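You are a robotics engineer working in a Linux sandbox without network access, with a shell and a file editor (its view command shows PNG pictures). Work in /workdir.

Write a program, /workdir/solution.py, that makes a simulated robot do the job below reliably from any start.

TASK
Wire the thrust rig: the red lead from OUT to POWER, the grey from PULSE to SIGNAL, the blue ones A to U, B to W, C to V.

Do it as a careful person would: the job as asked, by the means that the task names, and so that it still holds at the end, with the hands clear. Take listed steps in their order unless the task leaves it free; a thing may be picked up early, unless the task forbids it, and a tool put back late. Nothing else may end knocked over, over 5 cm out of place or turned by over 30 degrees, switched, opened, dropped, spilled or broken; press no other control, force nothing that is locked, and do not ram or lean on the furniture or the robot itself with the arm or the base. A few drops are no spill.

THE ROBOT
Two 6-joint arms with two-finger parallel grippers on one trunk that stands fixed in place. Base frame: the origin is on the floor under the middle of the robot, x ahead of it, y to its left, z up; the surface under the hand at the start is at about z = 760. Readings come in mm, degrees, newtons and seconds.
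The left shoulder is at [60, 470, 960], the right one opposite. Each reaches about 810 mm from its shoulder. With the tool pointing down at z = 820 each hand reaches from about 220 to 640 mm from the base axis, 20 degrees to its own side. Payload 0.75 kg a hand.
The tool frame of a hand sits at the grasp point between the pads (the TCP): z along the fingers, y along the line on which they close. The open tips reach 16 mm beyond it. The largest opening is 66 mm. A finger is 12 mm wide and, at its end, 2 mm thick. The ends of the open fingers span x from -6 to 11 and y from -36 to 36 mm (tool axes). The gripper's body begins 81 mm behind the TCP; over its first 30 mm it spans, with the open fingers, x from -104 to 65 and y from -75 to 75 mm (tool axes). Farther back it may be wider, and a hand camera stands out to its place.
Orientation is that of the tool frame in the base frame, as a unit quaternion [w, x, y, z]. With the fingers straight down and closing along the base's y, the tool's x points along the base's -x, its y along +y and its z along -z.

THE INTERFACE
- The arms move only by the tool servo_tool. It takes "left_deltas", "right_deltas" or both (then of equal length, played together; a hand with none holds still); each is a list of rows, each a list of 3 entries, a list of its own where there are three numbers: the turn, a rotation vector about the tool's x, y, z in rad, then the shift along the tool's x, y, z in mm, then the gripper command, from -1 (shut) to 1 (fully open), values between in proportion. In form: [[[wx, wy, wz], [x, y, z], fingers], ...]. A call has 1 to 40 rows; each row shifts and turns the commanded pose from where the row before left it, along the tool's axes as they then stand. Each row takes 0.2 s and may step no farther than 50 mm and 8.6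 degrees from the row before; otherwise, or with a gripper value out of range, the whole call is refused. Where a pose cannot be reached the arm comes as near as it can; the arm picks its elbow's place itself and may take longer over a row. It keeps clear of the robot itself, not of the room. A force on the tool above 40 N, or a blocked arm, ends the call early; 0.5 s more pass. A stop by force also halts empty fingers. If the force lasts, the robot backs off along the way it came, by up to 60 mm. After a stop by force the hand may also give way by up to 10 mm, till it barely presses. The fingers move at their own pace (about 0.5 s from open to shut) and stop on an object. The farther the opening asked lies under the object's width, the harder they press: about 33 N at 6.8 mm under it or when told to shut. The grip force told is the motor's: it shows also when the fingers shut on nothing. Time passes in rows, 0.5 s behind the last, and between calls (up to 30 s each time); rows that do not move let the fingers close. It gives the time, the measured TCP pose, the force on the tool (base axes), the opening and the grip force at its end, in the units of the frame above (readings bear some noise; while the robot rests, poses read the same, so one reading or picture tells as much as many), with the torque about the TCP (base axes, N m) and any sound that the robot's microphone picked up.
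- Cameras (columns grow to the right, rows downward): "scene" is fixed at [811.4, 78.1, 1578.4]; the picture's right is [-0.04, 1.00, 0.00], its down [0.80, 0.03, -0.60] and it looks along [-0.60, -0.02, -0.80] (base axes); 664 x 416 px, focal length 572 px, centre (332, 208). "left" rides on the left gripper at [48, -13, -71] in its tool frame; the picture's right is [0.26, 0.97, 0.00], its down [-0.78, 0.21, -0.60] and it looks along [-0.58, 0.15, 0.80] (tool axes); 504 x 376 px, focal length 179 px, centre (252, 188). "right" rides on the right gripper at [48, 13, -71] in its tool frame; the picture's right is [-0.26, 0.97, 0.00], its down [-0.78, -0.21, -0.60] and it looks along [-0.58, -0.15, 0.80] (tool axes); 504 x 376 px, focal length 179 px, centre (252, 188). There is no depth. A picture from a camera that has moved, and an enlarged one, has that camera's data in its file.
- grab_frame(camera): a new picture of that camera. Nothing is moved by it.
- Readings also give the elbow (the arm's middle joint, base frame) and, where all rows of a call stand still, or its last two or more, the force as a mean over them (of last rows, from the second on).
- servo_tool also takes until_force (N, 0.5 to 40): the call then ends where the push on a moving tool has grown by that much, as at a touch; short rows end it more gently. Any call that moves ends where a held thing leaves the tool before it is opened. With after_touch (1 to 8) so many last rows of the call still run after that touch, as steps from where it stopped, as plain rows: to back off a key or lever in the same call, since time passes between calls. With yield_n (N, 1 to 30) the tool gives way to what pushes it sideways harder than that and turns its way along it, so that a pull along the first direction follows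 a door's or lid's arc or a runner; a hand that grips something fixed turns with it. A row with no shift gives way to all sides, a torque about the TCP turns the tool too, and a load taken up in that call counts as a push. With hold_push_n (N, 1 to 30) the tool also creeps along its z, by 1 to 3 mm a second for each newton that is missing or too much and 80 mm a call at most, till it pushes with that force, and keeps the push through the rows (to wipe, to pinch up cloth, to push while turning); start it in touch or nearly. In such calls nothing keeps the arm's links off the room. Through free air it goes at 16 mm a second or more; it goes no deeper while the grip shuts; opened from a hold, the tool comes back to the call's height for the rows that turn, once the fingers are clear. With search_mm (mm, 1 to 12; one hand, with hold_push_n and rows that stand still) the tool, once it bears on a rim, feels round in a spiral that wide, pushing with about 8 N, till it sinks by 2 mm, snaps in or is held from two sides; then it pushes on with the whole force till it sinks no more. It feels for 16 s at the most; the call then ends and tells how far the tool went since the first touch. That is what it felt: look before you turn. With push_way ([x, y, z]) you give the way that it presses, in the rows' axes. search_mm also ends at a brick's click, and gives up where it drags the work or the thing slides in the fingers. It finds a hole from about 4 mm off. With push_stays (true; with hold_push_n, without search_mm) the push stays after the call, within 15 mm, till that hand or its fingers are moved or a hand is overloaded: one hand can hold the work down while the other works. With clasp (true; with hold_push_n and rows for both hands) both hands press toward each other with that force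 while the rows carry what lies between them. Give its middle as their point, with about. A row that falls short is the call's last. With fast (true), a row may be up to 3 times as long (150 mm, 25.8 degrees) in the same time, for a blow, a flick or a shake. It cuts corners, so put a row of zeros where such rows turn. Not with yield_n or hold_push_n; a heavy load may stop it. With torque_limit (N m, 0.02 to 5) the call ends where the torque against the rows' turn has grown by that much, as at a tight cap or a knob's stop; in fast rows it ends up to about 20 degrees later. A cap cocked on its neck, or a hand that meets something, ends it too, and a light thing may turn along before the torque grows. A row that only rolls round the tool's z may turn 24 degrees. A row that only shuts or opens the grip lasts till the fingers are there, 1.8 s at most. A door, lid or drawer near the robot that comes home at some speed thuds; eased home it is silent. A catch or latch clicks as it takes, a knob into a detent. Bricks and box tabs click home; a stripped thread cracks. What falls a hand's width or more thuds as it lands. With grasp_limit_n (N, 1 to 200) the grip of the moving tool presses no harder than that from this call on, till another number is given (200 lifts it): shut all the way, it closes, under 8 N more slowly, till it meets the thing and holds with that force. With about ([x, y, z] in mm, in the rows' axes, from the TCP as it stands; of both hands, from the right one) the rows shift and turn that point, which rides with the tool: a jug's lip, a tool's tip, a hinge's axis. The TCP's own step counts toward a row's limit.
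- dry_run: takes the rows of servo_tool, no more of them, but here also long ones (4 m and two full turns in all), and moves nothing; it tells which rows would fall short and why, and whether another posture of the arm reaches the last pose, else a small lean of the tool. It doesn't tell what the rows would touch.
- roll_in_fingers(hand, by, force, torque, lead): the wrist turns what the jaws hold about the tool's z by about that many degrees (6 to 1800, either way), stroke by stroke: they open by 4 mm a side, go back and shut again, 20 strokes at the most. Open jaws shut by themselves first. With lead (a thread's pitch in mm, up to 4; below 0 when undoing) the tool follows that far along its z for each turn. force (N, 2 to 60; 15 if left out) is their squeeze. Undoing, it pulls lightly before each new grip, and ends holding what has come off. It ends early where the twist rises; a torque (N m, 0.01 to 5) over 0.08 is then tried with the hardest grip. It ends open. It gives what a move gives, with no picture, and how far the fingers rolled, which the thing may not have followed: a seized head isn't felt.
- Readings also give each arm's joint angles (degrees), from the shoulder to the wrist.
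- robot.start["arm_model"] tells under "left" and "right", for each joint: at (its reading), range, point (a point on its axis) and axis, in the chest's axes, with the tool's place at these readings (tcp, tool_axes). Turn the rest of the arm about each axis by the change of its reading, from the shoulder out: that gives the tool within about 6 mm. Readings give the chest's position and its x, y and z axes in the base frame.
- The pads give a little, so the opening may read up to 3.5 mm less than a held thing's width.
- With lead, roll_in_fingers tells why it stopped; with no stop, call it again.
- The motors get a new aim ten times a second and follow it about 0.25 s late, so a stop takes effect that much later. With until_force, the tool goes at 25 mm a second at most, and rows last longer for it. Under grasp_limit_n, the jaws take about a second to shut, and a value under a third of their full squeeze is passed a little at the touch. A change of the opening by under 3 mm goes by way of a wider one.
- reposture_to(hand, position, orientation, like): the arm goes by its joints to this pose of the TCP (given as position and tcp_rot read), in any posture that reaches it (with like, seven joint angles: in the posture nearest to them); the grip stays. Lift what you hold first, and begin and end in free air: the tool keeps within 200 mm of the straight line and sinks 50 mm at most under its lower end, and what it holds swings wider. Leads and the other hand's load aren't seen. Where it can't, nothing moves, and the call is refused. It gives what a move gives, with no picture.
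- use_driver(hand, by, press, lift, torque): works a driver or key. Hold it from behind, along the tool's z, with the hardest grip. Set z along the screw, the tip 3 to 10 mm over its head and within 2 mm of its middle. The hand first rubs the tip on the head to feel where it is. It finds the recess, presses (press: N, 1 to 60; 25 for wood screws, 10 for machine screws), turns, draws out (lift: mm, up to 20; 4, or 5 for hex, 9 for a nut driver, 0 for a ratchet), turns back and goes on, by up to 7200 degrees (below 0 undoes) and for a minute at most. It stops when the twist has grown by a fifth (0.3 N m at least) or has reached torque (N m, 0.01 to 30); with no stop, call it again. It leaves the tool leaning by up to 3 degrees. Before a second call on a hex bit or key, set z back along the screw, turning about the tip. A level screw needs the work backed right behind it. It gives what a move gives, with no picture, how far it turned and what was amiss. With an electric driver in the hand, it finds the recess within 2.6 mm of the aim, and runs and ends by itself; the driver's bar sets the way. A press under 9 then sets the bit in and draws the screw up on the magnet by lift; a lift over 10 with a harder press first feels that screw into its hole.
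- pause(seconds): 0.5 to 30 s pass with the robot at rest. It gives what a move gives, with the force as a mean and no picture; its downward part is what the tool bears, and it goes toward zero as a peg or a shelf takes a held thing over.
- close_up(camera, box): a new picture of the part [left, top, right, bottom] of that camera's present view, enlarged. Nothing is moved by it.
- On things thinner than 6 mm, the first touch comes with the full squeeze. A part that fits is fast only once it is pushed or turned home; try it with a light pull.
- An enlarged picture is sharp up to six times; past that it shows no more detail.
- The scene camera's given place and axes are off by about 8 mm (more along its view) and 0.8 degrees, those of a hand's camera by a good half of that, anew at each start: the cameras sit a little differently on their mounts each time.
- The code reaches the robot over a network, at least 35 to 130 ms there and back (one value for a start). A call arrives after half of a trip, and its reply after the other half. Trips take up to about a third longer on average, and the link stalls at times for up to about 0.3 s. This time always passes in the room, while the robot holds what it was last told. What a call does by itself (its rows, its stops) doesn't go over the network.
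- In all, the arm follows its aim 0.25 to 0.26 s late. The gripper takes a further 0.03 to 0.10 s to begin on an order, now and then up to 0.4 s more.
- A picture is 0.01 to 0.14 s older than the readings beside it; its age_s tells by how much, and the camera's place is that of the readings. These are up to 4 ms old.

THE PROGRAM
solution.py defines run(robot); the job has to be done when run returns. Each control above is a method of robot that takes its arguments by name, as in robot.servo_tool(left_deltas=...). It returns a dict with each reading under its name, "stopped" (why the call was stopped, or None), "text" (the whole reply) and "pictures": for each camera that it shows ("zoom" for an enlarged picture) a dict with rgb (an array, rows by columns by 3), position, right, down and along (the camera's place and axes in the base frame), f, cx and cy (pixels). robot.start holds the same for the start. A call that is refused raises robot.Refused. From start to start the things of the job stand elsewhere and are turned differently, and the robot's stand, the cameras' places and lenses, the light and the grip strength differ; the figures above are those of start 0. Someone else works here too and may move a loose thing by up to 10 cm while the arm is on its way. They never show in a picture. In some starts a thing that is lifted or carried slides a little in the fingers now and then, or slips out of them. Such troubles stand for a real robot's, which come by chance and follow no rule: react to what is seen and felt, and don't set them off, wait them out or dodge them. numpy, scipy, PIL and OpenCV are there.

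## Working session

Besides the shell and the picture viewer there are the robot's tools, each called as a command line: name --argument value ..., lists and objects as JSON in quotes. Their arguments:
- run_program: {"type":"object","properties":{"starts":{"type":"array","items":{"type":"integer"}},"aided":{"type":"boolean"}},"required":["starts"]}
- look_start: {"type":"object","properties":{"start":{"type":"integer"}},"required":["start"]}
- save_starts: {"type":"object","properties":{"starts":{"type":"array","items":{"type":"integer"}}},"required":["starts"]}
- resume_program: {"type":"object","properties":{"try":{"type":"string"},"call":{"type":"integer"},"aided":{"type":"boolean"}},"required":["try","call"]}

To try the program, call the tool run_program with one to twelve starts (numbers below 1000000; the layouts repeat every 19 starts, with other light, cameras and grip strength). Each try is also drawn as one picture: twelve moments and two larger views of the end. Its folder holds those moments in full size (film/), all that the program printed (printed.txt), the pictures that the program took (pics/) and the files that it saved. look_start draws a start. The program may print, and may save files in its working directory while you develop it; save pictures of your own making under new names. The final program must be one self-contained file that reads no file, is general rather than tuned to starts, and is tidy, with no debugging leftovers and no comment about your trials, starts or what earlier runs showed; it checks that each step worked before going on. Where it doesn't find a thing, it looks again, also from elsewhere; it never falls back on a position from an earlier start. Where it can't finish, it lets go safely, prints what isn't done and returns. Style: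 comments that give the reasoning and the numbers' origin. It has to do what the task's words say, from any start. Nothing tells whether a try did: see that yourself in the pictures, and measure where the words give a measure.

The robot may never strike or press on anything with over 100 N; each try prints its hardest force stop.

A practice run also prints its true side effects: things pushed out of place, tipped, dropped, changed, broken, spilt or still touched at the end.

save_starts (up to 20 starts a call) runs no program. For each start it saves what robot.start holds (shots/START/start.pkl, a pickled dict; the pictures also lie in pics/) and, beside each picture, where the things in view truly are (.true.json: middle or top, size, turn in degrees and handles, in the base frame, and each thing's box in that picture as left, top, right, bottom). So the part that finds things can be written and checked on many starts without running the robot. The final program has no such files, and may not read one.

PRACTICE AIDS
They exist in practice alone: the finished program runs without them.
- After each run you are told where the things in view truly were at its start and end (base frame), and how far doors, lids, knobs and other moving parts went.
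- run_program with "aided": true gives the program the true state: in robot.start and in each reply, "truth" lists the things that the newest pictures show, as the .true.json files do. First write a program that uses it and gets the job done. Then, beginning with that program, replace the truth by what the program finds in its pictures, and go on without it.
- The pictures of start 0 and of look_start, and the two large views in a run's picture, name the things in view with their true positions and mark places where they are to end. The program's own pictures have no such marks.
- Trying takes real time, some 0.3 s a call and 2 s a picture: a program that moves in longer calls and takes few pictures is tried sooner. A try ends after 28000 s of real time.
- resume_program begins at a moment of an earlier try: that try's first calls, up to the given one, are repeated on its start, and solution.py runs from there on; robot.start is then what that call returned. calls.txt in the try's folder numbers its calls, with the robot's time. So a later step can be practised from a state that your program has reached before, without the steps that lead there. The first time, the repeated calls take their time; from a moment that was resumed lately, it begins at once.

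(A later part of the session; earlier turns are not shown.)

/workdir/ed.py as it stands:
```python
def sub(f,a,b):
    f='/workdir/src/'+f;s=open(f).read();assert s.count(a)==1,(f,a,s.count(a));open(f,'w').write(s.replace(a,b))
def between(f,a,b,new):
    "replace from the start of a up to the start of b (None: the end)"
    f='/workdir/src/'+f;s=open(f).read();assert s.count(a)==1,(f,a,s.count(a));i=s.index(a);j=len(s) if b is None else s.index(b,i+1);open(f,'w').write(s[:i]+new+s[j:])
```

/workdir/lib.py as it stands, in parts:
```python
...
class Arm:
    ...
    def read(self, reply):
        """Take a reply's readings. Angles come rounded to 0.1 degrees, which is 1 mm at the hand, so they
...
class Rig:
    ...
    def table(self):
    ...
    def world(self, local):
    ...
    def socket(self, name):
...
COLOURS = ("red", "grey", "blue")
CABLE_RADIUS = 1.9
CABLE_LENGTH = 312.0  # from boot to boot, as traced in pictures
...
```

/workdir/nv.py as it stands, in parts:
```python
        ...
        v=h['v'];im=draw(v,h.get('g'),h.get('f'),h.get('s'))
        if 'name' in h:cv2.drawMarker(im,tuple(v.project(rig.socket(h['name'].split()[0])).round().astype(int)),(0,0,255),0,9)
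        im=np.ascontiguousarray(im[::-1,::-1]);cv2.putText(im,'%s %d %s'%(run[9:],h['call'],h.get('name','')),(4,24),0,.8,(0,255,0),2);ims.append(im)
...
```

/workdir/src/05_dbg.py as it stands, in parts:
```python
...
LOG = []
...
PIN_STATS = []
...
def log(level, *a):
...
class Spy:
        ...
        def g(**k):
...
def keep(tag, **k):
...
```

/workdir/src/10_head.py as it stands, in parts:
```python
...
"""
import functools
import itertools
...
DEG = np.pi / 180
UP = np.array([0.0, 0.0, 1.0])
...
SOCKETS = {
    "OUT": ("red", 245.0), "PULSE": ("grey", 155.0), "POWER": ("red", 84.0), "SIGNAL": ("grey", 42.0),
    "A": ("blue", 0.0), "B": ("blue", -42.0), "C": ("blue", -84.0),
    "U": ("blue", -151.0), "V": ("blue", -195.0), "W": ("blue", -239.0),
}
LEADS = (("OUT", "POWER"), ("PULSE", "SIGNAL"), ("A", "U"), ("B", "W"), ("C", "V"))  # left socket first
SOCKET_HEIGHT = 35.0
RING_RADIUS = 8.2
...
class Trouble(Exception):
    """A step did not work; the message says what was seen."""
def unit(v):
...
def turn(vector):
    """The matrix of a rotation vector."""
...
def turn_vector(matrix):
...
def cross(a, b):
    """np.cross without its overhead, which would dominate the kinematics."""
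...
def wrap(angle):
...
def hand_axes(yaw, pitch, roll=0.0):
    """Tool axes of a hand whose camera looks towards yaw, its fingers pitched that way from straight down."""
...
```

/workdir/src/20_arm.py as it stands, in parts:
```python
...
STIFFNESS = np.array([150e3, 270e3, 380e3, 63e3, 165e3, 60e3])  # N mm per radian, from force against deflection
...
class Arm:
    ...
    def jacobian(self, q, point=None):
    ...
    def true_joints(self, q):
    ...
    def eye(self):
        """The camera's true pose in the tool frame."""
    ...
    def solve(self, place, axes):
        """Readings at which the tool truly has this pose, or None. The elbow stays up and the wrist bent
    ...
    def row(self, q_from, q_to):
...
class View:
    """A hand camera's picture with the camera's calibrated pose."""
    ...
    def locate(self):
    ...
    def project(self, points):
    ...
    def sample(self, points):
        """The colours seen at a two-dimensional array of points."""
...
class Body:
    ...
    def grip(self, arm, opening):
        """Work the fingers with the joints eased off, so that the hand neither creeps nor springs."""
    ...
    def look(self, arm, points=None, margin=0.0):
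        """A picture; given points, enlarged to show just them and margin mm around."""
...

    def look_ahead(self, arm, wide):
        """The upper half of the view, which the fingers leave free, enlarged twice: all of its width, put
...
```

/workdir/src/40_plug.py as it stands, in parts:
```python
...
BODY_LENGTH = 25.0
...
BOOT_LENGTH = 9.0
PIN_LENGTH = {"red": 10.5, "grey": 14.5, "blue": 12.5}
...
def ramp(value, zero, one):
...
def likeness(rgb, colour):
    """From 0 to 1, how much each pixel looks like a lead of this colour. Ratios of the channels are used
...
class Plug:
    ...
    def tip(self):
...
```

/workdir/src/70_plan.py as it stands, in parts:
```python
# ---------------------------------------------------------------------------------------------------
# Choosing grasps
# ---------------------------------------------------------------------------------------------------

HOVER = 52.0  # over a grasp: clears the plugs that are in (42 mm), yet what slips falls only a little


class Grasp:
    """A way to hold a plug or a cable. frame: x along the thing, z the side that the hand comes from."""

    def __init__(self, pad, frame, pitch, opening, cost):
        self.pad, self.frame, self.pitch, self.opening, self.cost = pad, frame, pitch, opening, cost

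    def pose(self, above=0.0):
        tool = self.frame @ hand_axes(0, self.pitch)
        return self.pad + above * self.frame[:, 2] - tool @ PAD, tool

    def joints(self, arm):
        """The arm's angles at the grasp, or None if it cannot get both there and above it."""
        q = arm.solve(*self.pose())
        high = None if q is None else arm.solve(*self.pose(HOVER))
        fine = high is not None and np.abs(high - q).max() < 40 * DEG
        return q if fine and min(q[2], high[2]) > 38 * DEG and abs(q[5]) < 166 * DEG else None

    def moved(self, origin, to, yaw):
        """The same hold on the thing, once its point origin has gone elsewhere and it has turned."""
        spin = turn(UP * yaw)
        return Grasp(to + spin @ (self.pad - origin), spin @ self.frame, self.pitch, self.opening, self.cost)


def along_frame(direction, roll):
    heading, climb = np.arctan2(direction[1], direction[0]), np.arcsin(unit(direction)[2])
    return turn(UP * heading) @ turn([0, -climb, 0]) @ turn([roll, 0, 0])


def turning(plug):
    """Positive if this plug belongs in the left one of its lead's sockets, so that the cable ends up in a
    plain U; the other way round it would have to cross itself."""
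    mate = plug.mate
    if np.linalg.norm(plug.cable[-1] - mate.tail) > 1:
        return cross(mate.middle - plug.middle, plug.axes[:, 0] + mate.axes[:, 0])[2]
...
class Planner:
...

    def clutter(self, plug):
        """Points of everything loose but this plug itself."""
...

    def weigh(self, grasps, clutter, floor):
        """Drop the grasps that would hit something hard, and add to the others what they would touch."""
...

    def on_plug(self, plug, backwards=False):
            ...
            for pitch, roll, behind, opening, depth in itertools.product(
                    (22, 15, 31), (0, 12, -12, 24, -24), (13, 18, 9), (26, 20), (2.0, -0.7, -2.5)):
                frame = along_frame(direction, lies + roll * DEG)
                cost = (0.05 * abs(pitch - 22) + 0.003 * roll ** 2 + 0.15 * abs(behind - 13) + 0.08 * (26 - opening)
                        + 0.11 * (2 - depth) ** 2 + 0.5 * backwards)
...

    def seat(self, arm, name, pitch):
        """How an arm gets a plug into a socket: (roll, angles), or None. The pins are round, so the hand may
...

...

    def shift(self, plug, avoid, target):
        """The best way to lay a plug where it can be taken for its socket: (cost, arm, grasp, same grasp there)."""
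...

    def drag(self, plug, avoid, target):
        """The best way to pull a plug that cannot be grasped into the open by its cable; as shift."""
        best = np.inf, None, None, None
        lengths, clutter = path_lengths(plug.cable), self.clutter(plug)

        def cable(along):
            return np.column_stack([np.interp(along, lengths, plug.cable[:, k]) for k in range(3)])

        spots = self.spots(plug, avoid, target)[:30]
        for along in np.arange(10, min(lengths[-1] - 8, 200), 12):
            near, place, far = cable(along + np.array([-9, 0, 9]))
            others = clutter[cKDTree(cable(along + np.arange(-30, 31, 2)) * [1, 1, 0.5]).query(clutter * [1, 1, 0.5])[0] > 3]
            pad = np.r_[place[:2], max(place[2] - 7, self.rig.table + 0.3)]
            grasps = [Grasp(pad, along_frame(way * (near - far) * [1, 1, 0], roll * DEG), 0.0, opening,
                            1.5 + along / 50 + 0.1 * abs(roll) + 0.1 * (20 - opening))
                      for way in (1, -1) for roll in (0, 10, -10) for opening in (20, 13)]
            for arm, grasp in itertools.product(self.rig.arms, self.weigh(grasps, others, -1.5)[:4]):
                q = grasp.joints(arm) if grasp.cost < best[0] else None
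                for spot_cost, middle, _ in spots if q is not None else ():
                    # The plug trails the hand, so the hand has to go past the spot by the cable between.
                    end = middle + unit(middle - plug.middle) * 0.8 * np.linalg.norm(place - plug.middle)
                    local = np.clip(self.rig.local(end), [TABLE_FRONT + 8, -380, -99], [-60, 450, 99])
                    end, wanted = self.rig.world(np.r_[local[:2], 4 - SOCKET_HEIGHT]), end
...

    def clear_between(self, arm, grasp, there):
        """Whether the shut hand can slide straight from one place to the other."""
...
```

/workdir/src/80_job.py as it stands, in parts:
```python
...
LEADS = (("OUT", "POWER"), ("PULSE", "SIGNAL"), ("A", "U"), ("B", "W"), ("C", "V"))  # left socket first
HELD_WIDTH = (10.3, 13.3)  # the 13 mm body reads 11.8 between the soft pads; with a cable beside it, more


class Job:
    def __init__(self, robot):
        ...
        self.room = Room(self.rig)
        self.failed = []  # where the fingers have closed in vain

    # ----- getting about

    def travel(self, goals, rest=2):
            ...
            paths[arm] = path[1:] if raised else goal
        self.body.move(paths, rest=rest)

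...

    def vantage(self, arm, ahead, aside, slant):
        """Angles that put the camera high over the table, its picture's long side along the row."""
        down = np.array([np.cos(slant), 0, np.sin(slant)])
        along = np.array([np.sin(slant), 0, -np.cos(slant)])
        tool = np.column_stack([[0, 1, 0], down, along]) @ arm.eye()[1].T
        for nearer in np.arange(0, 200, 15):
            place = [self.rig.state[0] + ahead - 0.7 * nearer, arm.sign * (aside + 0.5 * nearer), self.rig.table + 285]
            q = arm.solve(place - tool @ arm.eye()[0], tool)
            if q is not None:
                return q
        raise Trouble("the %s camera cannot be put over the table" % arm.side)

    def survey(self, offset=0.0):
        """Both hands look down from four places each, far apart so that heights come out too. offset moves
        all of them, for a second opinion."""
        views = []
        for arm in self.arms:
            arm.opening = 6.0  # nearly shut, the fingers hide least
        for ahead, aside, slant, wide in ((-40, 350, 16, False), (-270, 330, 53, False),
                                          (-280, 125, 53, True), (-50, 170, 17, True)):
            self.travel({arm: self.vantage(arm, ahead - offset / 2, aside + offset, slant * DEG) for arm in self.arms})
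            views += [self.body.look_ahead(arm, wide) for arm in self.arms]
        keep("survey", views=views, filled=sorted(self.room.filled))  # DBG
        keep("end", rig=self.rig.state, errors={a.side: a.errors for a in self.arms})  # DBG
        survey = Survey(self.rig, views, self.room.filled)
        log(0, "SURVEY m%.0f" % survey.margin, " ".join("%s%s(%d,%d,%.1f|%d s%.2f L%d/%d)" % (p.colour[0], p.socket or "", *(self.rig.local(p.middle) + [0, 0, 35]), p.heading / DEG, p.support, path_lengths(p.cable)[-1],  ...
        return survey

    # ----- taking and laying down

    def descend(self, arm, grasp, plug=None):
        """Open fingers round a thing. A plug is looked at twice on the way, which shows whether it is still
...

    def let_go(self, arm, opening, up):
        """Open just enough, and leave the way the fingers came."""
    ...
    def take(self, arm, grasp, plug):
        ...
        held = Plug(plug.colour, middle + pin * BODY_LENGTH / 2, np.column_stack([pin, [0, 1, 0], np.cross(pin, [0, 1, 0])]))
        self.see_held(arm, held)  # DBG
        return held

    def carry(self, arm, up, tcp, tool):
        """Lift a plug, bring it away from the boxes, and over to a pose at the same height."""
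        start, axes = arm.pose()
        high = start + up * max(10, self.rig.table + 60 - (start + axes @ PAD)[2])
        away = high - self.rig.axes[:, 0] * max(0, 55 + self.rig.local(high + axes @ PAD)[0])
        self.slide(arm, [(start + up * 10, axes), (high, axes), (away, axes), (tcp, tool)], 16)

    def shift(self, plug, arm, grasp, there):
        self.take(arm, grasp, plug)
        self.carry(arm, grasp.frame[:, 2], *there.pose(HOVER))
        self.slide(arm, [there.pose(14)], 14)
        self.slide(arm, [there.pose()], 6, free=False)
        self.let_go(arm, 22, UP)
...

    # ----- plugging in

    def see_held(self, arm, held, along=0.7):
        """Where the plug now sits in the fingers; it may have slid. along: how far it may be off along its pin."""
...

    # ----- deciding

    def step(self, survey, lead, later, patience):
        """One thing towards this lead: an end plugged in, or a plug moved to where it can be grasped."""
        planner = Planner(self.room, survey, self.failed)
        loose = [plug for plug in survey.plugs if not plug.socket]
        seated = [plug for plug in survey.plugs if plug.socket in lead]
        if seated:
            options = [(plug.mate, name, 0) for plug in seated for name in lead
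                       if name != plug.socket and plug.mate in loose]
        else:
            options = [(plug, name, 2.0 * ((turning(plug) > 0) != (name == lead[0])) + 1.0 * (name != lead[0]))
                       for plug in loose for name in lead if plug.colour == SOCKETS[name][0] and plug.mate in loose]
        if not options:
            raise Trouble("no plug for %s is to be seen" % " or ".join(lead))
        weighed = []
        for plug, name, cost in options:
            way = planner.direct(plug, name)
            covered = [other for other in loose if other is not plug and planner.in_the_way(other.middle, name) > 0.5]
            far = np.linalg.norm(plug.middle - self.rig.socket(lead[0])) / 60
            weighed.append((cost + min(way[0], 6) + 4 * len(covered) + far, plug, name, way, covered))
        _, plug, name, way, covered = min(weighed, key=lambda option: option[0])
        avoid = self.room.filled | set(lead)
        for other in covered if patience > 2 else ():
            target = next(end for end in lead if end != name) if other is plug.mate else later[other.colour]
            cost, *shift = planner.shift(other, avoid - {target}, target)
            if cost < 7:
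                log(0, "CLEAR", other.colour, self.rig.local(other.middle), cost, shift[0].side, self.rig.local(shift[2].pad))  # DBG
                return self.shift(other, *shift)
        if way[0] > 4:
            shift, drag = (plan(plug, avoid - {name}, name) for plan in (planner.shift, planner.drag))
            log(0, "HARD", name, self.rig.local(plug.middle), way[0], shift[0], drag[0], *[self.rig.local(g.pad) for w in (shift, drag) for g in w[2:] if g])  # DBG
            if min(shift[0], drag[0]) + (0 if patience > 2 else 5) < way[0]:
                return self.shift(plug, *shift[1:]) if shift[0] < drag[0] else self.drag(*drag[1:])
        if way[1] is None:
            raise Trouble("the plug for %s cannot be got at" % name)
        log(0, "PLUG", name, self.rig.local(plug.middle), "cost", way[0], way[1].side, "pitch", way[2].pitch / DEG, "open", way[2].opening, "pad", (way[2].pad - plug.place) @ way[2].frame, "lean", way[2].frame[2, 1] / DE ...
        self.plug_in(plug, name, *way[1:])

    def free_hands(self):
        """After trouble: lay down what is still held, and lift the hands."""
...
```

```bash
cd /workdir && python3 - <<'E'
from ed import *
f='70_plan.py'
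between(f,'    def clutter(self, plug):','    def weigh(','''    def clutter(self, but=None):
        """Points of all cables, and of all plugs but one."""
        shell = np.array(list(itertools.product(np.linspace(-23, -2, 5), (-4.5, 4.5), (-4.5, 4.5))))
        points = np.vstack([self.survey.points] + [
            np.vstack([shell @ plug.axes.T + plug.place, np.linspace(plug.tail, plug.tip, 13)])
            for plug in self.survey.plugs if plug is not but])
        points[points[:, 2] < self.rig.table + 4.5, 2] = self.rig.table + CABLE_RADIUS
        return points

''')
sub(f,'''                    (22, 15, 31), (0, 12, -12, 24, -24), (13, 18, 9), (26, 20), (2.0, -0.7, -2.5)):''','''                    (20, 14, 29), (0, 12, -12, 24, -24), (13, 18, 9), (26, 20), (2.0, -0.7, -2.5)):''')
sub(f,'0.05 * abs(pitch - 22)','0.012 * (pitch - 20) ** 2')
between(f,'    def seat(self','    def seat(self','') if 0 else None
sub(f,'''    def seat(self, arm, name, pitch):''','''    def on_cable(self, plug, along):
        """Grasps on a plug's cable, this far from its boot, with the fingertips down on the table."""
        near, place, far = resample(plug.cable, along + np.array([-8, 0, 8]))
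        clutter = self.clutter()
        own = cKDTree(resample(plug.cable, along + np.arange(-24, 25, 2)) * [1, 1, 0.3])
        pad = np.r_[place[:2], max(place[2] - 8, self.rig.table - 0.5)]
        grasps = [Grasp(pad, along_frame(way * (near - far) * [1, 1, 0], roll * DEG), pitch * DEG, opening,
                        0.15 * abs(roll) + 0.06 * abs(pitch) + 0.1 * (18 - opening))
                  for way in (1, -1) for roll in (0, 10, -10) for pitch in (0, 14, -14, 26) for opening in (18, 12)]
        for grasp in grasps:  # a leaning hand meets the table with a corner
            tcp, tool = grasp.pose()
            grasp.pad = pad + UP * max(0, self.rig.table - 0.5 - tcp[2] - (hand_points(grasp.opening) @ tool[2]).min())
        return self.weigh(grasps, clutter[own.query(clutter * [1, 1, 0.3])[0] > 2], -1.0)

    def seat(self, arm, name, pitch):''')
between(f,'    def drag(self, plug, avoid, target):','    def clear_between','''    def drag(self, plug, avoid, target):
        """The best way to pull a plug that cannot be grasped into the open by its cable; as shift."""
        best = np.inf, None, None, None
        spots = self.spots(plug, avoid, target)[:30]
        for along in np.arange(10, min(path_lengths(plug.cable)[-1] - 8, 160), 15):
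            for arm, grasp in itertools.product(self.rig.arms, self.on_cable(plug, along)[:4]):
                grip_cost = grasp.cost + 1.5 + along / 50
                q = grasp.joints(arm) if grip_cost < best[0] else None
                for spot_cost, middle, _ in spots if q is not None else ():
                    # The plug trails the hand, so the hand has to go past the spot by the cable between.
                    end = middle + unit(middle - plug.middle) * 0.8 * np.linalg.norm(grasp.pad - plug.middle)
                    local = np.clip(self.rig.local(end), [TABLE_FRONT + 20, -380, -99], [-60, 450, 99])
                    end, wanted = self.rig.world(np.r_[local[:2], 4 - SOCKET_HEIGHT]), end
                    cost = grip_cost + 0.4 * spot_cost + np.linalg.norm(end - wanted) / 30
                    taut = (plug.mate is not None and plug.mate.socket
                            and np.linalg.norm(end - plug.mate.tail) > CABLE_LENGTH - along - 60)
                    there = grasp.moved(grasp.pad, end, 0.0)
                    if cost < best[0] and not taut and self.clear_between(arm, grasp, there):
                        best = cost, arm, grasp, there
        return best

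''')
open('src/75_order.py','w').write('''# ---------------------------------------------------------------------------------------------------
# Keeping the leads apart
# ---------------------------------------------------------------------------------------------------

# A wired lead's loop covers the table in front of its sockets, and a loose lead under it would tangle with
# it. So each lead waits beside the loops that come before it, in a lane from which it goes in untwisted:
# the middle between its plugs (rig frame) and whether their pins point left (1) or right (-1).
LANES = dict(zip(LEADS, ((-75, 245, 1), (-125, 310, -1), (-95, -65, 1), (-128, -283, 1), (-125, -283, 1))))
SIDING = (-42, -283, 1)  # for the last lead, while the one before it is still in their lane

# A lead springs back to a hairpin, 40 mm wide and 165 mm from its bend to the plugs' middles, 190 mm to the
# pins' tips. Held at the bend it is raised and laid along an arc round the tips, so that they hardly slide:
# (mm back from the plugs' middles, mm over the table). At the top it hangs clear of the plugs that are in.
HAIRPIN = 165.0
ARC = ((0, 250), (25, 195), (75, 155), (130, 100), (160, 45), (167, 3))


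def ends(plug):
    return [plug] if plug.mate is None else [plug, plug.mate]


def footprint(plug):
    """Points all along a plug's lead, as seen from above."""
    return np.vstack([plug.cable] + [np.linspace(end.tail, end.tip, 9) for end in ends(plug)])[:, :2]


def gap(points, others):
    return cKDTree(points).query(others)[0].min()


class Dispatcher:
    """Decides which loose lead goes to which sockets, which end first, and which has to be laid aside."""

    def __init__(self, planner, laid):
        self.planner, self.rig, self.laid = planner, planner.rig, laid
        plugs = planner.survey.plugs
        self.waiting = [lead for lead in LEADS if not planner.room.filled & set(lead)]
        self.loose = [plug for k, plug in enumerate(plugs)
                      if plug.mate not in plugs[:k] and not any(end.socket for end in ends(plug))]
        self.first_end = functools.lru_cache(None)(self.first_end)
        self.roles = {}
        for colour in COLOURS:
            leads = [lead for lead in self.waiting if SOCKETS[lead[0]][0] == colour]
            found = [plug for plug in self.loose if plug.colour == colour]
            found += [None] * (len(leads) - len(found))
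            cast = min(itertools.permutations(found, len(leads)), key=lambda cast: sum(map(self.effort, cast, leads)))
            self.roles.update({lead: plug for lead, plug in zip(leads, cast) if plug is not None})

    def lane(self, lead):
        return SIDING if lead == LEADS[4] and LEADS[3] in self.waiting else LANES[lead]

    def in_lane(self, lead, back, across=0.0, up=0.0):
        x, y, way = self.lane(lead)
        return self.rig.world([x + across, y - way * back, up - SOCKET_HEIGHT])

    def off_lane(self, plug, lead):
        return np.linalg.norm(footprint(plug).mean(0) - self.in_lane(lead, 75)[:2])

    def effort(self, plug, lead):
        return 0 if plug is None else (not self.ready(plug, lead)) + (not plug.traced) + self.off_lane(plug, lead) ** 2 / 1e5

    def strain(self, plug, name, lead):
        """The cost of putting this end in first, while its mate stays where it lies."""
        mate, side = plug.mate, -1 if name == lead[0] else 1
        x, y, _ = self.rig.local(mate.middle)
        # The mate must not have to cross the first half of the cable, which would twist the two together: it
        # has to lie towards its own socket already, or be free to pass in front of the first one's bulge.
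        crosses = ramp(side * (y - SOCKETS[name][1]), 60, 20)
        if side * mate.axes[1, 0] > 0.3:
            crosses = min(crosses, ramp(x, -125, -100))
        # The cable has to span the distance, and bend out of one boot and into the other with 25 mm radius.
        chord = mate.tail - self.rig.world([-BODY_LENGTH - BOOT_LENGTH, SOCKETS[name][1], 0])
        bends = np.arccos([unit(chord) @ -self.rig.axes[:, 0], unit(chord) @ mate.axes[:, 0]])
        needed = np.linalg.norm(chord) + 25 * (bends - np.sin(bends)).sum()
        return 5 * crosses + 5 * ramp(needed, 270, 320) + 5 * ((turning(plug) > 0) != (name == lead[0]))

    def first_end(self, plug, lead):
        """The best way to begin a lead: (cost for both ends, plug, socket, arm, grasp, roll)."""
        best = (np.inf,)
        options = itertools.product(ends(plug), lead) if plug.mate is not None else ()
        for strain, end, name in sorted(((self.strain(*option, lead), *option) for option in options), key=lambda o: o[0]):
            if strain < best[0]:
                cost, *way = self.planner.direct(end, name)
                cost += strain + min(self.planner.direct(end.mate, lead[name == lead[0]])[0], 8)
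                if cost < best[0]:
                    best = cost, end, name, *way
        return best

    def ready(self, plug, lead):
        """Whether a loose lead can stay as it lies. One that will not lie better is given up on."""
        if self.laid[lead, self.lane(lead)] >= 3:
            return True
        middles, cable = self.rig.local([end.middle for end in ends(plug)]), self.rig.local(plug.cable)
        for left, right in LEADS[:LEADS.index(lead)]:
            centre, half = (SOCKETS[left][1] + SOCKETS[right][1]) / 2, (SOCKETS[left][1] - SOCKETS[right][1]) / 2
            if np.abs(middles[:, 1] - centre).min() < half + 22 or np.abs(cable[:, 1] - centre).min() < half:
                return False
        if middles[:, 0].min() < TABLE_FRONT + 25:
            return False
        return lead != self.waiting[0] or (not self.touched(plug) and self.first_end(plug, lead)[0] < 3.5)

    def touched(self, plug):
        return [other for other in self.loose if other is not plug and gap(footprint(plug), footprint(other)) < 7]

    def blocking(self, lead):
        """The other leads that lie in this one's lane."""
        lane = np.array([self.in_lane(lead, back, across)[:2] for back in range(-25, 170, 10) for across in (-20, 0, 20)])
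        return [other for other, plug in self.roles.items() if other != lead and gap(lane, footprint(plug)) < 18]

    def next_to_lay(self):
        """The lead that is best moved to its lane now, as (lead, arm, grasp, angles on the way), or None."""
        due = [lead for lead, plug in self.roles.items() if not self.ready(plug, lead)]
        due += [other for other, plug in self.roles.items() if other not in due and self.off_lane(plug, other) > 30
                and self.laid[other, self.lane(other)] < 3 and any(other in self.blocking(lead) for lead in due)]
        best, choice = 16.0, None
        for crowd, lead in sorted((2.5 * len(self.blocking(lead)) + len(self.touched(self.roles[lead])), lead) for lead in due):
            if crowd < best:
                cost, *way = self.lay(self.roles[lead], lead)
                if crowd + cost < best:
                    best, choice = crowd + cost, (lead, *way)
        log(0, "DUE", [(l[0], self.rig.local(self.roles[l].middle)[:2].round()) for l in due], best) if due else None  # DBG
        return choice

    def lay(self, plug, lead):
        """The best way to lift a lead at its bend and lay it in its lane: (cost, arm, grasp, angles)."""
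        best = np.inf, None, None, None
        length = path_lengths(plug.cable)[-1]
        half = length / 2 if plug.traced else min(CABLE_LENGTH / 2, length - 8)
        before, bend, after = resample(plug.cable, half + np.array([-60, 0, 60]))
        inwards = before + after - 2 * bend
        spin = turn(UP * (self.rig.yaw + self.lane(lead)[2] * np.pi / 2 - np.arctan2(inwards[1], inwards[0])))
        plugs = np.mean([end.middle for end in ends(plug)], 0)
        for offset in (0, 10, -10, 22, -22, 36, -36, 55, -55):
            if abs(offset) / 12 > best[0] or not 10 < half + offset <= length - 8:
                continue
            for grasp, arm in itertools.product(self.planner.on_cable(plug, half + offset)[:6], self.rig.arms):
                cost = grasp.cost + abs(offset) / 12
                path = [grasp.joints(arm) if cost < best[0] else None]
                level = along_frame(grasp.frame[:, 0], 0) @ hand_axes(0, grasp.pitch)
                stations = [(grasp.pad + HOVER * grasp.frame[:, 2], grasp.pose()[1])]
                stations += [(np.r_[(plugs + (grasp.pad - plugs) * back / HAIRPIN)[:2], self.rig.table + up], level)
                             for back, up in ARC[3::-1] if self.rig.table + up > grasp.pad[2] + HOVER]
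                stations += [(self.in_lane(lead, back, 0, up) + spin @ (grasp.pad - bend) * [1, 1, 0] * back / HAIRPIN,
                              spin @ level) for back, up in ARC]
                for pad, tool in stations:
                    if path[-1] is not None:
                        q, stretch = self.reach_out(arm, pad, tool)
                        path.append(q)
                        cost += stretch
                if path[-1] is not None:
                    twist = np.abs(np.diff(np.array(path)[:, 5]))
                    if np.sort(twist)[-2] < np.pi / 2 and cost + 0.15 * twist.max() < best[0]:
                        best = cost + 0.15 * twist.max(), arm, grasp, path[1:]
        return best

    def reach_out(self, arm, pad, tool):
        """Angles that bring the fingertips to a point, and at what cost. High up, where the arm's reach is
        less, the hand may lean outwards and stop short."""
        out = unit((pad - arm.points[1]) * [1, 1, 0])
        for lean, short in ((0, 0), (12, 0), (24, 0), (30, 30), (30, 70), (30, 120), (30, 170)):
            axes = turn(cross(out, UP) * lean * DEG) @ tool
            tcp = pad - short * out - axes @ PAD
            q = arm.solve(tcp, axes) if 3 * lean + short <= pad[2] - self.rig.table + 20 else None
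            if q is not None and self.planner.room.clearance(tcp, axes, 4) > 2:
                return q, lean / 200 + short / 200
        return None, 0
''')
f='80_job.py'
sub(f,'''LEADS = (("OUT", "POWER"), ("PULSE", "SIGNAL"), ("A", "U"), ("B", "W"), ("C", "V"))  # left socket first
''','')
sub(f,'''        self.failed = []  # where the fingers have closed in vain
''','''        self.failed = []  # where the fingers have closed in vain
        self.laid = collections.Counter()  # how often each lead has been laid in a lane
''')
sub('10_head.py','import functools','import collections\nimport functools')
sub(f,'self.body.move(paths, rest=rest)','self.body.move(paths, 45.0, rest)')
between(f,'    def vantage(','    # ----- taking and laying','''    def vantage(self, arm, ahead, aside, slant):
        """Angles that put the camera high over the table, its picture's long side along the row."""
        down = np.array([np.cos(slant), 0, np.sin(slant)])
        along = np.array([np.sin(slant), 0, -np.cos(slant)])
        tool = np.column_stack([[0, 1, 0], down, along]) @ arm.eye()[1].T
        wanted = self.rig.world([ahead, arm.sign * aside, 285 - SOCKET_HEIGHT])
        easy = np.array([330, arm.sign * 350, wanted[2]])
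        for place in np.linspace(wanted, easy, 15):
            q = arm.solve(place - tool @ arm.eye()[0], tool)
            if q is not None:
                return q
        raise Trouble("the %s camera cannot be put over the table" % arm.side)

    def survey(self, offset=0.0):
        """Both hands look down from three places each. Most cables run along the row, so their heights come
        from views at different distances from it. offset moves all of them, for a second opinion."""
        views = []
        for arm in self.arms:
            arm.opening = 6.0  # nearly shut, the fingers hide least
        for ahead, aside, slant in ((-265, 135, 60), (-150, 350, 44), (-50, 200, 22)):
            self.travel({arm: self.vantage(arm, ahead - offset / 2 - 12 * arm.sign, aside + offset, (slant + 2 * arm.sign) * DEG)
                         for arm in self.arms})
            views += [self.body.look_ahead(arm) for arm in self.arms]
        keep("survey", views=views, filled=sorted(self.room.filled))  # DBG
        keep("end", rig=self.rig.state, errors={a.side: a.errors for a in self.arms})  # DBG
        survey = Survey(self.rig, views, self.room.filled)
        log(0, "SURVEY m%.0f" % survey.margin, " ".join("%s%s(%d,%d,%.1f|%d s%.2f L%d/%d)" % (p.colour[0], p.socket or "", *(self.rig.local(p.middle) + [0, 0, 35]), p.heading / DEG, p.support, path_lengths(p.cable)[-1], p.bends) for p in survey.plugs))  # DBG
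        return survey

''')
between('20_arm.py','    def look_ahead(',None,'''    def look_ahead(self, arm):
        """The upper half of the view, which the fingers leave free, enlarged twice in two pictures."""
        height, width = (side // 2 for side in self.lens[arm]["rgb"].shape[:2])
        parts = [self.robot.close_up(camera=arm.side, box=[left, 0, left + width, height])["pictures"]["zoom"]
                 for left in (0, width)]
        return View(arm, dict(parts[0], rgb=np.hstack([part["rgb"] for part in parts])))
''')
between(f,'    def descend(','    def let_go(','''    def descend(self, arm, grasp, plug):
        """Open fingers round a plug. It is looked at twice on the way, which shows whether it is still there
        and, from the two heights, exactly where."""
        arm.opening = grasp.opening
        self.go_alone(arm, self.reach(arm, *grasp.pose(HOVER)))
        views, seen = [], plug
        for above in (16.0, 0.0):
            views.append(self.body.look(arm, seen.at(-15), 28))
            masks = {view: behind_fingers(view, 1.5) for view in views}
            seen = fit_plug(plug, views, [3, 3, 1, 3, 3, 8], (4, 3, 2, 1.5, 1, 1),
                            lambda view, points: pixel_values(masks[view], view.project(points)) > 0)
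            keep("hover", v=views[-1], g=plug, f=seen)  # DBG
            log(1, "hover", seen.middle - plug.middle, seen.middle[2] - self.rig.table, seen.axes[2, :2] / DEG, seen.support)  # DBG
            if seen.support < 0.35:
                raise Trouble("the %s plug is not where it was" % plug.colour)
            there = grasp.moved(plug.middle, np.r_[seen.middle[:2], plug.middle[2]], wrap(seen.heading - plug.heading))
            self.slide(arm, [there.pose(above)], 12 if above else 5, free=bool(above))
        log(1, "down", (arm.pose()[0] - there.pose()[0]) @ there.frame)  # DBG
        return there, seen

    def take_cable(self, arm, grasp, plug):
        """Pinch a plug's cable, if a look from above shows that it is still there."""
        arm.opening = grasp.opening
        self.go_alone(arm, self.reach(arm, *grasp.pose(HOVER)))
        view = self.body.look(arm, grasp.pad, 35)
        piece = plug.cable[np.linalg.norm(plug.cable - grasp.pad, axis=1) < 30]
        shifts = np.array(list(itertools.product(np.arange(-4, 4.1), np.arange(-4, 4.1), [0])))
        shares = likeness(view.sample(piece + shifts[:, None]), plug.colour).mean(1)
        keep("hover", v=view, pts=piece)  # DBG
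        log(1, "cable seen", shares.max(), shares ** 4 @ shifts / (shares ** 4).sum())  # DBG
        if shares.max() < 0.5:
            raise Trouble("the %s cable is not where it was" % plug.colour)
        grasp = grasp.moved(np.zeros(3), np.average(shifts, 0, shares ** 4), 0.0)
        self.slide(arm, [grasp.pose(12)], 14)
        self.slide(arm, [grasp.pose(-0.5)], 5, free=False)
        log(1, "down", (arm.pose()[0] - grasp.pose()[0]) @ grasp.frame)  # DBG
        self.body.grip(arm, 0)
        log(0, "cable width", arm.width)  # DBG
        if not CABLE_WIDTH[0] < arm.width < CABLE_WIDTH[1]:
            width = arm.width
            self.failed.append(grasp.pad)
            self.let_go(arm, max(grasp.opening, width + 6), grasp.frame[:, 2])
            raise Trouble("the fingers closed to %.1f mm, which is not one cable" % width)

''')
sub(f,'''with a cable beside it, more
''','''with a cable beside it, more
CABLE_WIDTH = (0.5, 4.5)  # a cable reads 1.1 to 2.7
''')
between(f,'    def drag(self','    # ----- plugging in','''    def drag(self, plug, arm, grasp, there):
        self.take_cable(arm, grasp, plug)
        self.failed.append(grasp.pad)
        self.slide(arm, [(tcp, grasp.pose()[1]) for tcp in np.linspace(grasp.pose(8)[0], there.pose(4)[0], 5)], 12)
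        self.let_go(arm, 14, grasp.frame[:, 2])

    def lay(self, plug, arm, grasp, path):
        self.take_cable(arm, grasp, plug)
        for part in (path[:-6], path[-6:-5], path[-5:-3]):  # DBG
            self.body.move({arm: part}, 20.0)  # DBG
            keep("scene", rgb=self.body.robot.grab_frame(camera="scene")["pictures"]["scene"]["rgb"], v=self.body.look(arm))  # DBG
        path = path[-3:]  # DBG
        self.body.move({arm: path[:-1]}, 20.0)
        self.body.move({arm: path[-1]}, 10.0, free=False)
        self.let_go(arm, 16, UP)

''')
between(f,'    def carry(self','    def shift(self','''    def carry(self, arm, up, tcp, tool):
        """Lift a plug, bring it away from the boxes, and over to a pose at the same height. It is mostly
        turned before it travels, so that its cable swings out in front and is not pushed into a curl."""
        start, axes = arm.pose()
        high = start + up * max(10, self.rig.table + 60 - (start + axes @ PAD)[2])
        away = high - self.rig.axes[:, 0] * max(0, 55 + self.rig.local(high + axes @ PAD)[0])
        turned = turn(0.7 * turn_vector(tool @ axes.T)) @ axes
        between = 0.85 * (away + axes @ PAD) + 0.15 * (tcp + tool @ PAD) - turned @ PAD, turned
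        poses = [(start + up * 10, axes), (high, axes), (away, axes), between, (tcp, tool)]
        self.slide(arm, [pose for pose in poses if pose is not between or arm.solve(*pose) is not None], 18)

''')
between(f,'    def see_held(','    # ----- deciding','''    def see_held(self, arm, held):
        """Where the plug now sits in the fingers; it may have slid or tipped."""
        if arm.width < HELD_WIDTH[0]:
            raise Trouble("the plug has slipped from the fingers")
        view = self.body.look(arm, held.carried(*arm.pose()).at(-12), 20)
        guess = held.carried(view.tcp, view.tool)
        mask = behind_fingers(view, 1.5, [np.sign(arm.eye()[0][1])])

        def fit(spread, reaches):
            return fit_plug(guess, [view], spread, reaches, lambda _, points: pixel_values(mask, view.project(points)) > 0)

        seen = fit([0.7, 0.7, 0.7, 0.5, 1.5, 0.5], (2, 1.5, 1, 1))
        slid = fit([3, 0.7, 2, 0.5, 10, 0.7], (6, 5, 4, 3, 2, 1.5, 1, 1))
        keep("held", v=view, g=guess, f=seen, s=slid)  # DBG
        log(1, "held", *[x for p in (seen, slid) for x in ((p.tip - guess.tip) @ guess.axes, turn_vector(guess.axes.T @ p.axes) / DEG, p.support)], arm.width)  # DBG
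        return (slid if slid.support > seen.support + 0.15 else seen).carried(-view.tool.T @ view.tcp, view.tool.T)

    def plug_in(self, plug, name, arm, grasp, roll):
        rig, body = self.rig, self.body
        axes, hole, pin = along_frame(rig.axes[:, 0], roll), rig.socket(name), PIN_LENGTH[plug.colour]
        log(0, "PLUG", name, rig.local(plug.middle)[:2], "cost", grasp.cost, arm.side, "pitch", round(grasp.pitch / DEG), "open", grasp.opening, "pad", ((grasp.pad - plug.place) @ grasp.frame)[::2], "lean", round(grasp.frame[2, 1] / DEG), "roll", round(roll / DEG))  # DBG
        held = self.take(arm, grasp, plug)

        def lined_up(tip):
            tool = axes @ held.axes.T
            return hole + rig.axes @ tip - tool @ held.tip, tool

        def tip_now():
            return (held.carried(*arm.pose()).tip - hole) @ rig.axes

        def advance(tip, step, force=0.0, free=False):
            # Only the first three joints move: they keep their direction, so their friction stays put.
            q = arm.q.copy()
            lever = held.at(pin - max(0, tip[0]))
            for _ in range(4):
                tcp, tool = arm.pose(q)
                jac = arm.jacobian(arm.true_joints(q), tcp + tool @ lever)[:3]
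                q[:3] += np.linalg.solve(jac[:, :3], hole + rig.axes @ np.r_[min(0, tip[0]), tip[1:]] - tcp - tool @ lever)
            body.move({arm: q + jac.T @ rig.axes[:, 0] * force / STIFFNESS}, step, free=free)
            log(1, "advance", np.array(tip), force, "->", tip_now(), turn_vector(axes.T @ held.carried(*arm.pose()).axes) / DEG, arm.force, body.heard)  # DBG

        self.carry(arm, grasp.frame[:, 2], *lined_up([-30, 0, 25]))
        misses = []
        for attempt in range(7):
            self.slide(arm, [lined_up([-23, 0, 2])], 12)
            held = self.see_held(arm, held)
            self.slide(arm, [lined_up([-15, 0, 0])], 5)
            advance([-8.5, 0, 0], 3, free=True)
            advance([-5, 0, 0], 2, free=True)
            view = body.look(arm, hole, 14)
            offset = pin_offset(view, held.carried(view.tcp, view.tool), hole, rig.axes[:, 1:].T)
            keep("near", v=view, g=held.carried(view.tcp, view.tool), name=name)  # DBG
            log(1, "pin", None if offset is None else offset @ rig.axes, PIN_STATS)  # DBG
            if offset is not None:
                held = held.carried(view.tool.T @ offset, np.eye(3))
            aim = next_aim(misses, 1.1 if offset is None else 0.5)
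            for short in (-3, -1.2):
                advance(np.r_[short, aim], 2, free=True)
            advance(np.r_[4, aim], 1.5)
            if tip_now()[0] > 1.5:
                body.heard = body.heard.replace("snap", "")
                for force in (0, 8, 14, 19, 23):
                    advance(np.r_[pin if force else pin - 2, aim], 3, force)
                    if "snap" in body.heard:
                        self.room.filled.add(name)
                        log(0, "SEATED", name, attempt, force)  # DBG
                        return self.let_go(arm, 21, axes[:, 2])
                    if tip_now()[0] < 3.3:
                        break
            keep("near", v=body.look(arm, hole, 14), g=held.carried(*arm.pose()), name=name + " miss")  # DBG
            misses.append(tip_now()[1:])
            advance(np.r_[-8, tip_now()[1:]], 4)
        raise Trouble("the plug does not go into %s" % name)

''')
between(f,'    # ----- deciding',None,'''    # ----- deciding

    def begin_lead(self, planner, lead):
        """Lay one of the loose leads in its lane, or, once they all lie well, put this one's first end in."""
        dispatcher = Dispatcher(planner, self.laid)
        move = dispatcher.next_to_lay()
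        if move is not None:
            log(0, "LAY", move[0][0], self.rig.local(move[2].pad)[:2], "cost", move[2].cost, move[1].side, "pitch", round(move[2].pitch / DEG))  # DBG
            self.lay(dispatcher.roles[move[0]], *move[1:])
            self.laid[move[0], dispatcher.lane(move[0])] += 1
        elif lead in dispatcher.roles and dispatcher.first_end(dispatcher.roles[lead], lead)[0] < np.inf:
            self.plug_in(*dispatcher.first_end(dispatcher.roles[lead], lead)[1:])
        else:
            raise Trouble("no lead for %s and %s can be got at" % lead)

    def finish_lead(self, planner, name, plug, patient):
        """Put a lead's second end in, or first bring it to where it can be grasped well."""
        if plug is None or plug.socket:
            raise Trouble("the plug for %s is not to be seen" % name)
        cost, *way = planner.direct(plug, name)
        if cost > 4:
            shift, drag = (plan(plug, self.room.filled, name) for plan in (planner.shift, planner.drag))
            log(0, "HARD", name, self.rig.local(plug.middle), cost, shift[0], drag[0], *[self.rig.local(g.pad) for w in (shift, drag) for g in w[2:] if g])  # DBG
            if min(shift[0], drag[0]) + (1 if patient else 6) < cost:
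                return self.shift(plug, *shift[1:]) if shift[0] < drag[0] else self.drag(plug, *drag[1:])
        if cost == np.inf:
            raise Trouble("the plug for %s cannot be got at" % name)
        self.plug_in(plug, name, *way)

    def step(self, survey, lead, patient):
        """One thing towards this lead."""
        planner = Planner(self.room, survey, self.failed)
        seated = {plug.socket: plug for plug in survey.plugs}
        for name, other in (lead, lead[::-1]):
            if other in self.room.filled:
                return self.finish_lead(planner, name, seated[other].mate if other in seated else None, patient)
        self.begin_lead(planner, lead)

    def free_hands(self):
        """After trouble: lay down what is still held, in the middle of the free strip, and lift the hand."""
        for arm in (arm for arm in self.arms if arm.opening == 0):
            tcp, tool = arm.pose()
            x, _, z = self.rig.local(tcp + tool @ PAD)
            with contextlib.suppress(Trouble):
                if arm.width > CABLE_WIDTH[0] and z > 16 - SOCKET_HEIGHT:
                    back = tcp - self.rig.axes[:, 0] * (x + 90)
                    self.slide(arm, [(back, tool), (back - UP * (z + SOCKET_HEIGHT - 16), tool)], 10, free=False)
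            with contextlib.suppress(Trouble):
                self.let_go(arm, 22, UP)

    def wire(self):
        self.find_rig()
        for arm in self.arms:
            self.calibrate(arm)
        for lead in LEADS:
            offset = 0
            for patience in range(16 if lead == LEADS[0] else 8, 0, -1):
                if self.room.filled >= set(lead):
                    break
                try:
                    self.step(self.survey(offset), lead, patience > 2)
                    offset = 0
                except Trouble as trouble:
                    log(0, "TROUBLE", trouble)  # DBG
                    offset = (offset + 25) % 75
                    self.free_hands()
            if not self.room.filled >= set(lead):
                break
        self.survey()


def next_aim(misses, doubt):
    """Where across the face the hole most likely is, given how many mm the pin's place is in doubt and where
    it has already stubbed. A pin finds its hole from about a millimetre off."""
    places = np.stack(np.meshgrid(*[np.arange(-4, 4.1, 0.2)] * 2), -1)
    chance = (1 + ((places / doubt / [0.8, 1.2]) ** 2).sum(2) / 4) ** -2.5
    for miss in misses:
        chance *= 1 - 0.85 * np.exp(-((places - miss) ** 2).sum(2) / 2)
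    return places.reshape(-1, 2)[ndimage.gaussian_filter(chance, 2).argmax()]


def run(robot):
    job = Job(robot)
    job.wire()
    print(sorted(job.room.filled))
''')
sub('10_head.py','import functools','import contextlib\nimport functools')
sub(f,'''        self.see_held(arm, held)  # DBG
        return held''','''        return held''')
E
python3 build.py dbg; cat > pl.py <<'E'
"""pl.py run call ... : what the dispatcher would do after these surveys"""
import sys
from viz import *
for a in sys.argv[1:]:
    if 'start' in a:K,arms,rig=scene('runs/'+a);run=a;continue
    s=[s for s in K['survey'] if s['call']<=int(a)][-1]
    for v in s['views']:v.locate()
    t=time.time();S=Survey(rig,s['views'],s['filled']);t1=time.time();room=Room(rig);room.filled=set(s['filled']);P=Planner(room,S,[]);D=Dispatcher(P,collections.Counter());m=D.next_to_lay()
    print(run,a,'%.1f %.1fs'%(t1-t,time.time()-t1),sum(p.traced for p in S.plugs),LOG and LOG.pop()[1].replace('array',''),m and (m[0],m[1].side,rig.local(m[2].pad)))
E
python3 pl.py 013_start18 73 013_start12 73 013_start5 73 012_start0 73 012_start1 73 012_start7 73 012_start16 73
```

```text
013_start18 73 2.4 0.8s 8 [0 0s] DUE [('PULSE', ([-125.,  291.])), ('C', ([-117., -110.])), ('B', ([ -39., -190.]))] 0.46 (('PULSE', 'SIGNAL'), 'left', array([-153.13,  127.11,  -35.5 ]))
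013_start12 73 2.9 2.6s 6 [0 0s] DUE [('PULSE', ([-133.,  269.])), ('B', ([-39.,  16.])), ('C', ([ -73., -127.])), ('A', ([-162., -103.]))] 1.92 (('C', 'V'), 'right', array([ -28.54, -283.01,  -34.15]))
013_start5 73 3.0 1.0s 8 [0 0s] DUE [('PULSE', ([-128.,  167.])), ('B', ([-170.,  -94.])), ('C', ([ -32., -126.])), ('OUT', ([-53., 367.]))] 0.06 (('B', 'W'), 'right', array([-167.04, -260.65,  -35.5 ]))
012_start0 73 2.8 0.8s 2 [0 0s] DUE [('OUT', ([-73., 331.])), ('PULSE', ([-117.,  298.])), ('B', ([-122., -138.])), ('C', ([-139.,   50.]))] 0.40 (('PULSE', 'SIGNAL'), 'left', array([-81.3 , 134.47, -35.5 ]))
012_start1 73 3.2 0.9s 4 [0 0s] DUE [('OUT', ([ -4., 345.])), ('PULSE', ([-143.,  354.])), ('B', ([-127.,   24.])), ('C', ([ -31., -161.])), ('A', ([-173., -123.]))] 0.48 (('PULSE', 'SIGNAL'), 'left', array([-114.39,  189.88,  -35.5 ]))
012_start7 73 2.3 2.0s 4 [0 0s] DUE [('OUT', ([-43., 226.])), ('PULSE', ([-164.,  223.])), ('C', ([-117.,   44.]))] 5.31 (('C', 'V'), 'right', array([-106.57,  -12.42,  -35.5 ]))
012_start16 73 2.2 0.8s 8 [0 0s] DUE [('PULSE', ([-113.,  190.])), ('C', ([-163.,  -53.]))] 1.06 (('C', 'V'), 'right', array([-134.84, -217.12,  -35.5 ]))
```

```bash
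cd /workdir && python3 - <<'E'
from ed import *
f='80_job.py'
sub(f,'''            self.laid[move[0], dispatcher.lane(move[0])] += 1
''','''            self.laid[move[0], dispatcher.lane(move[0])] += 1
            self.failed.clear()
''')
sub(f,'''                        self.room.filled.add(name)
''','''                        self.room.filled.add(name)
                        self.failed.clear()
''')
s=open('nv.py').read()
s=s.replace("        if 'name' in h:","        for u in v.project(h['pts']) if 'pts' in h else ():cv2.circle(im,tuple(u.round().astype(int)),2,(0,255,0),-1)\n        if 'name' in h:");open('nv.py','w').write(s)
E
cat > exp/layonly.py <<'E'
def run(robot):
    job = Job(robot)
    def stop(*a): log(0, "WOULD PLUG", a[1]); raise StopIteration
    job.plug_in = stop
    try: job.wire()
    except StopIteration: pass
E
python3 build.py exp/layonly.py
```

```text
(no output)
```

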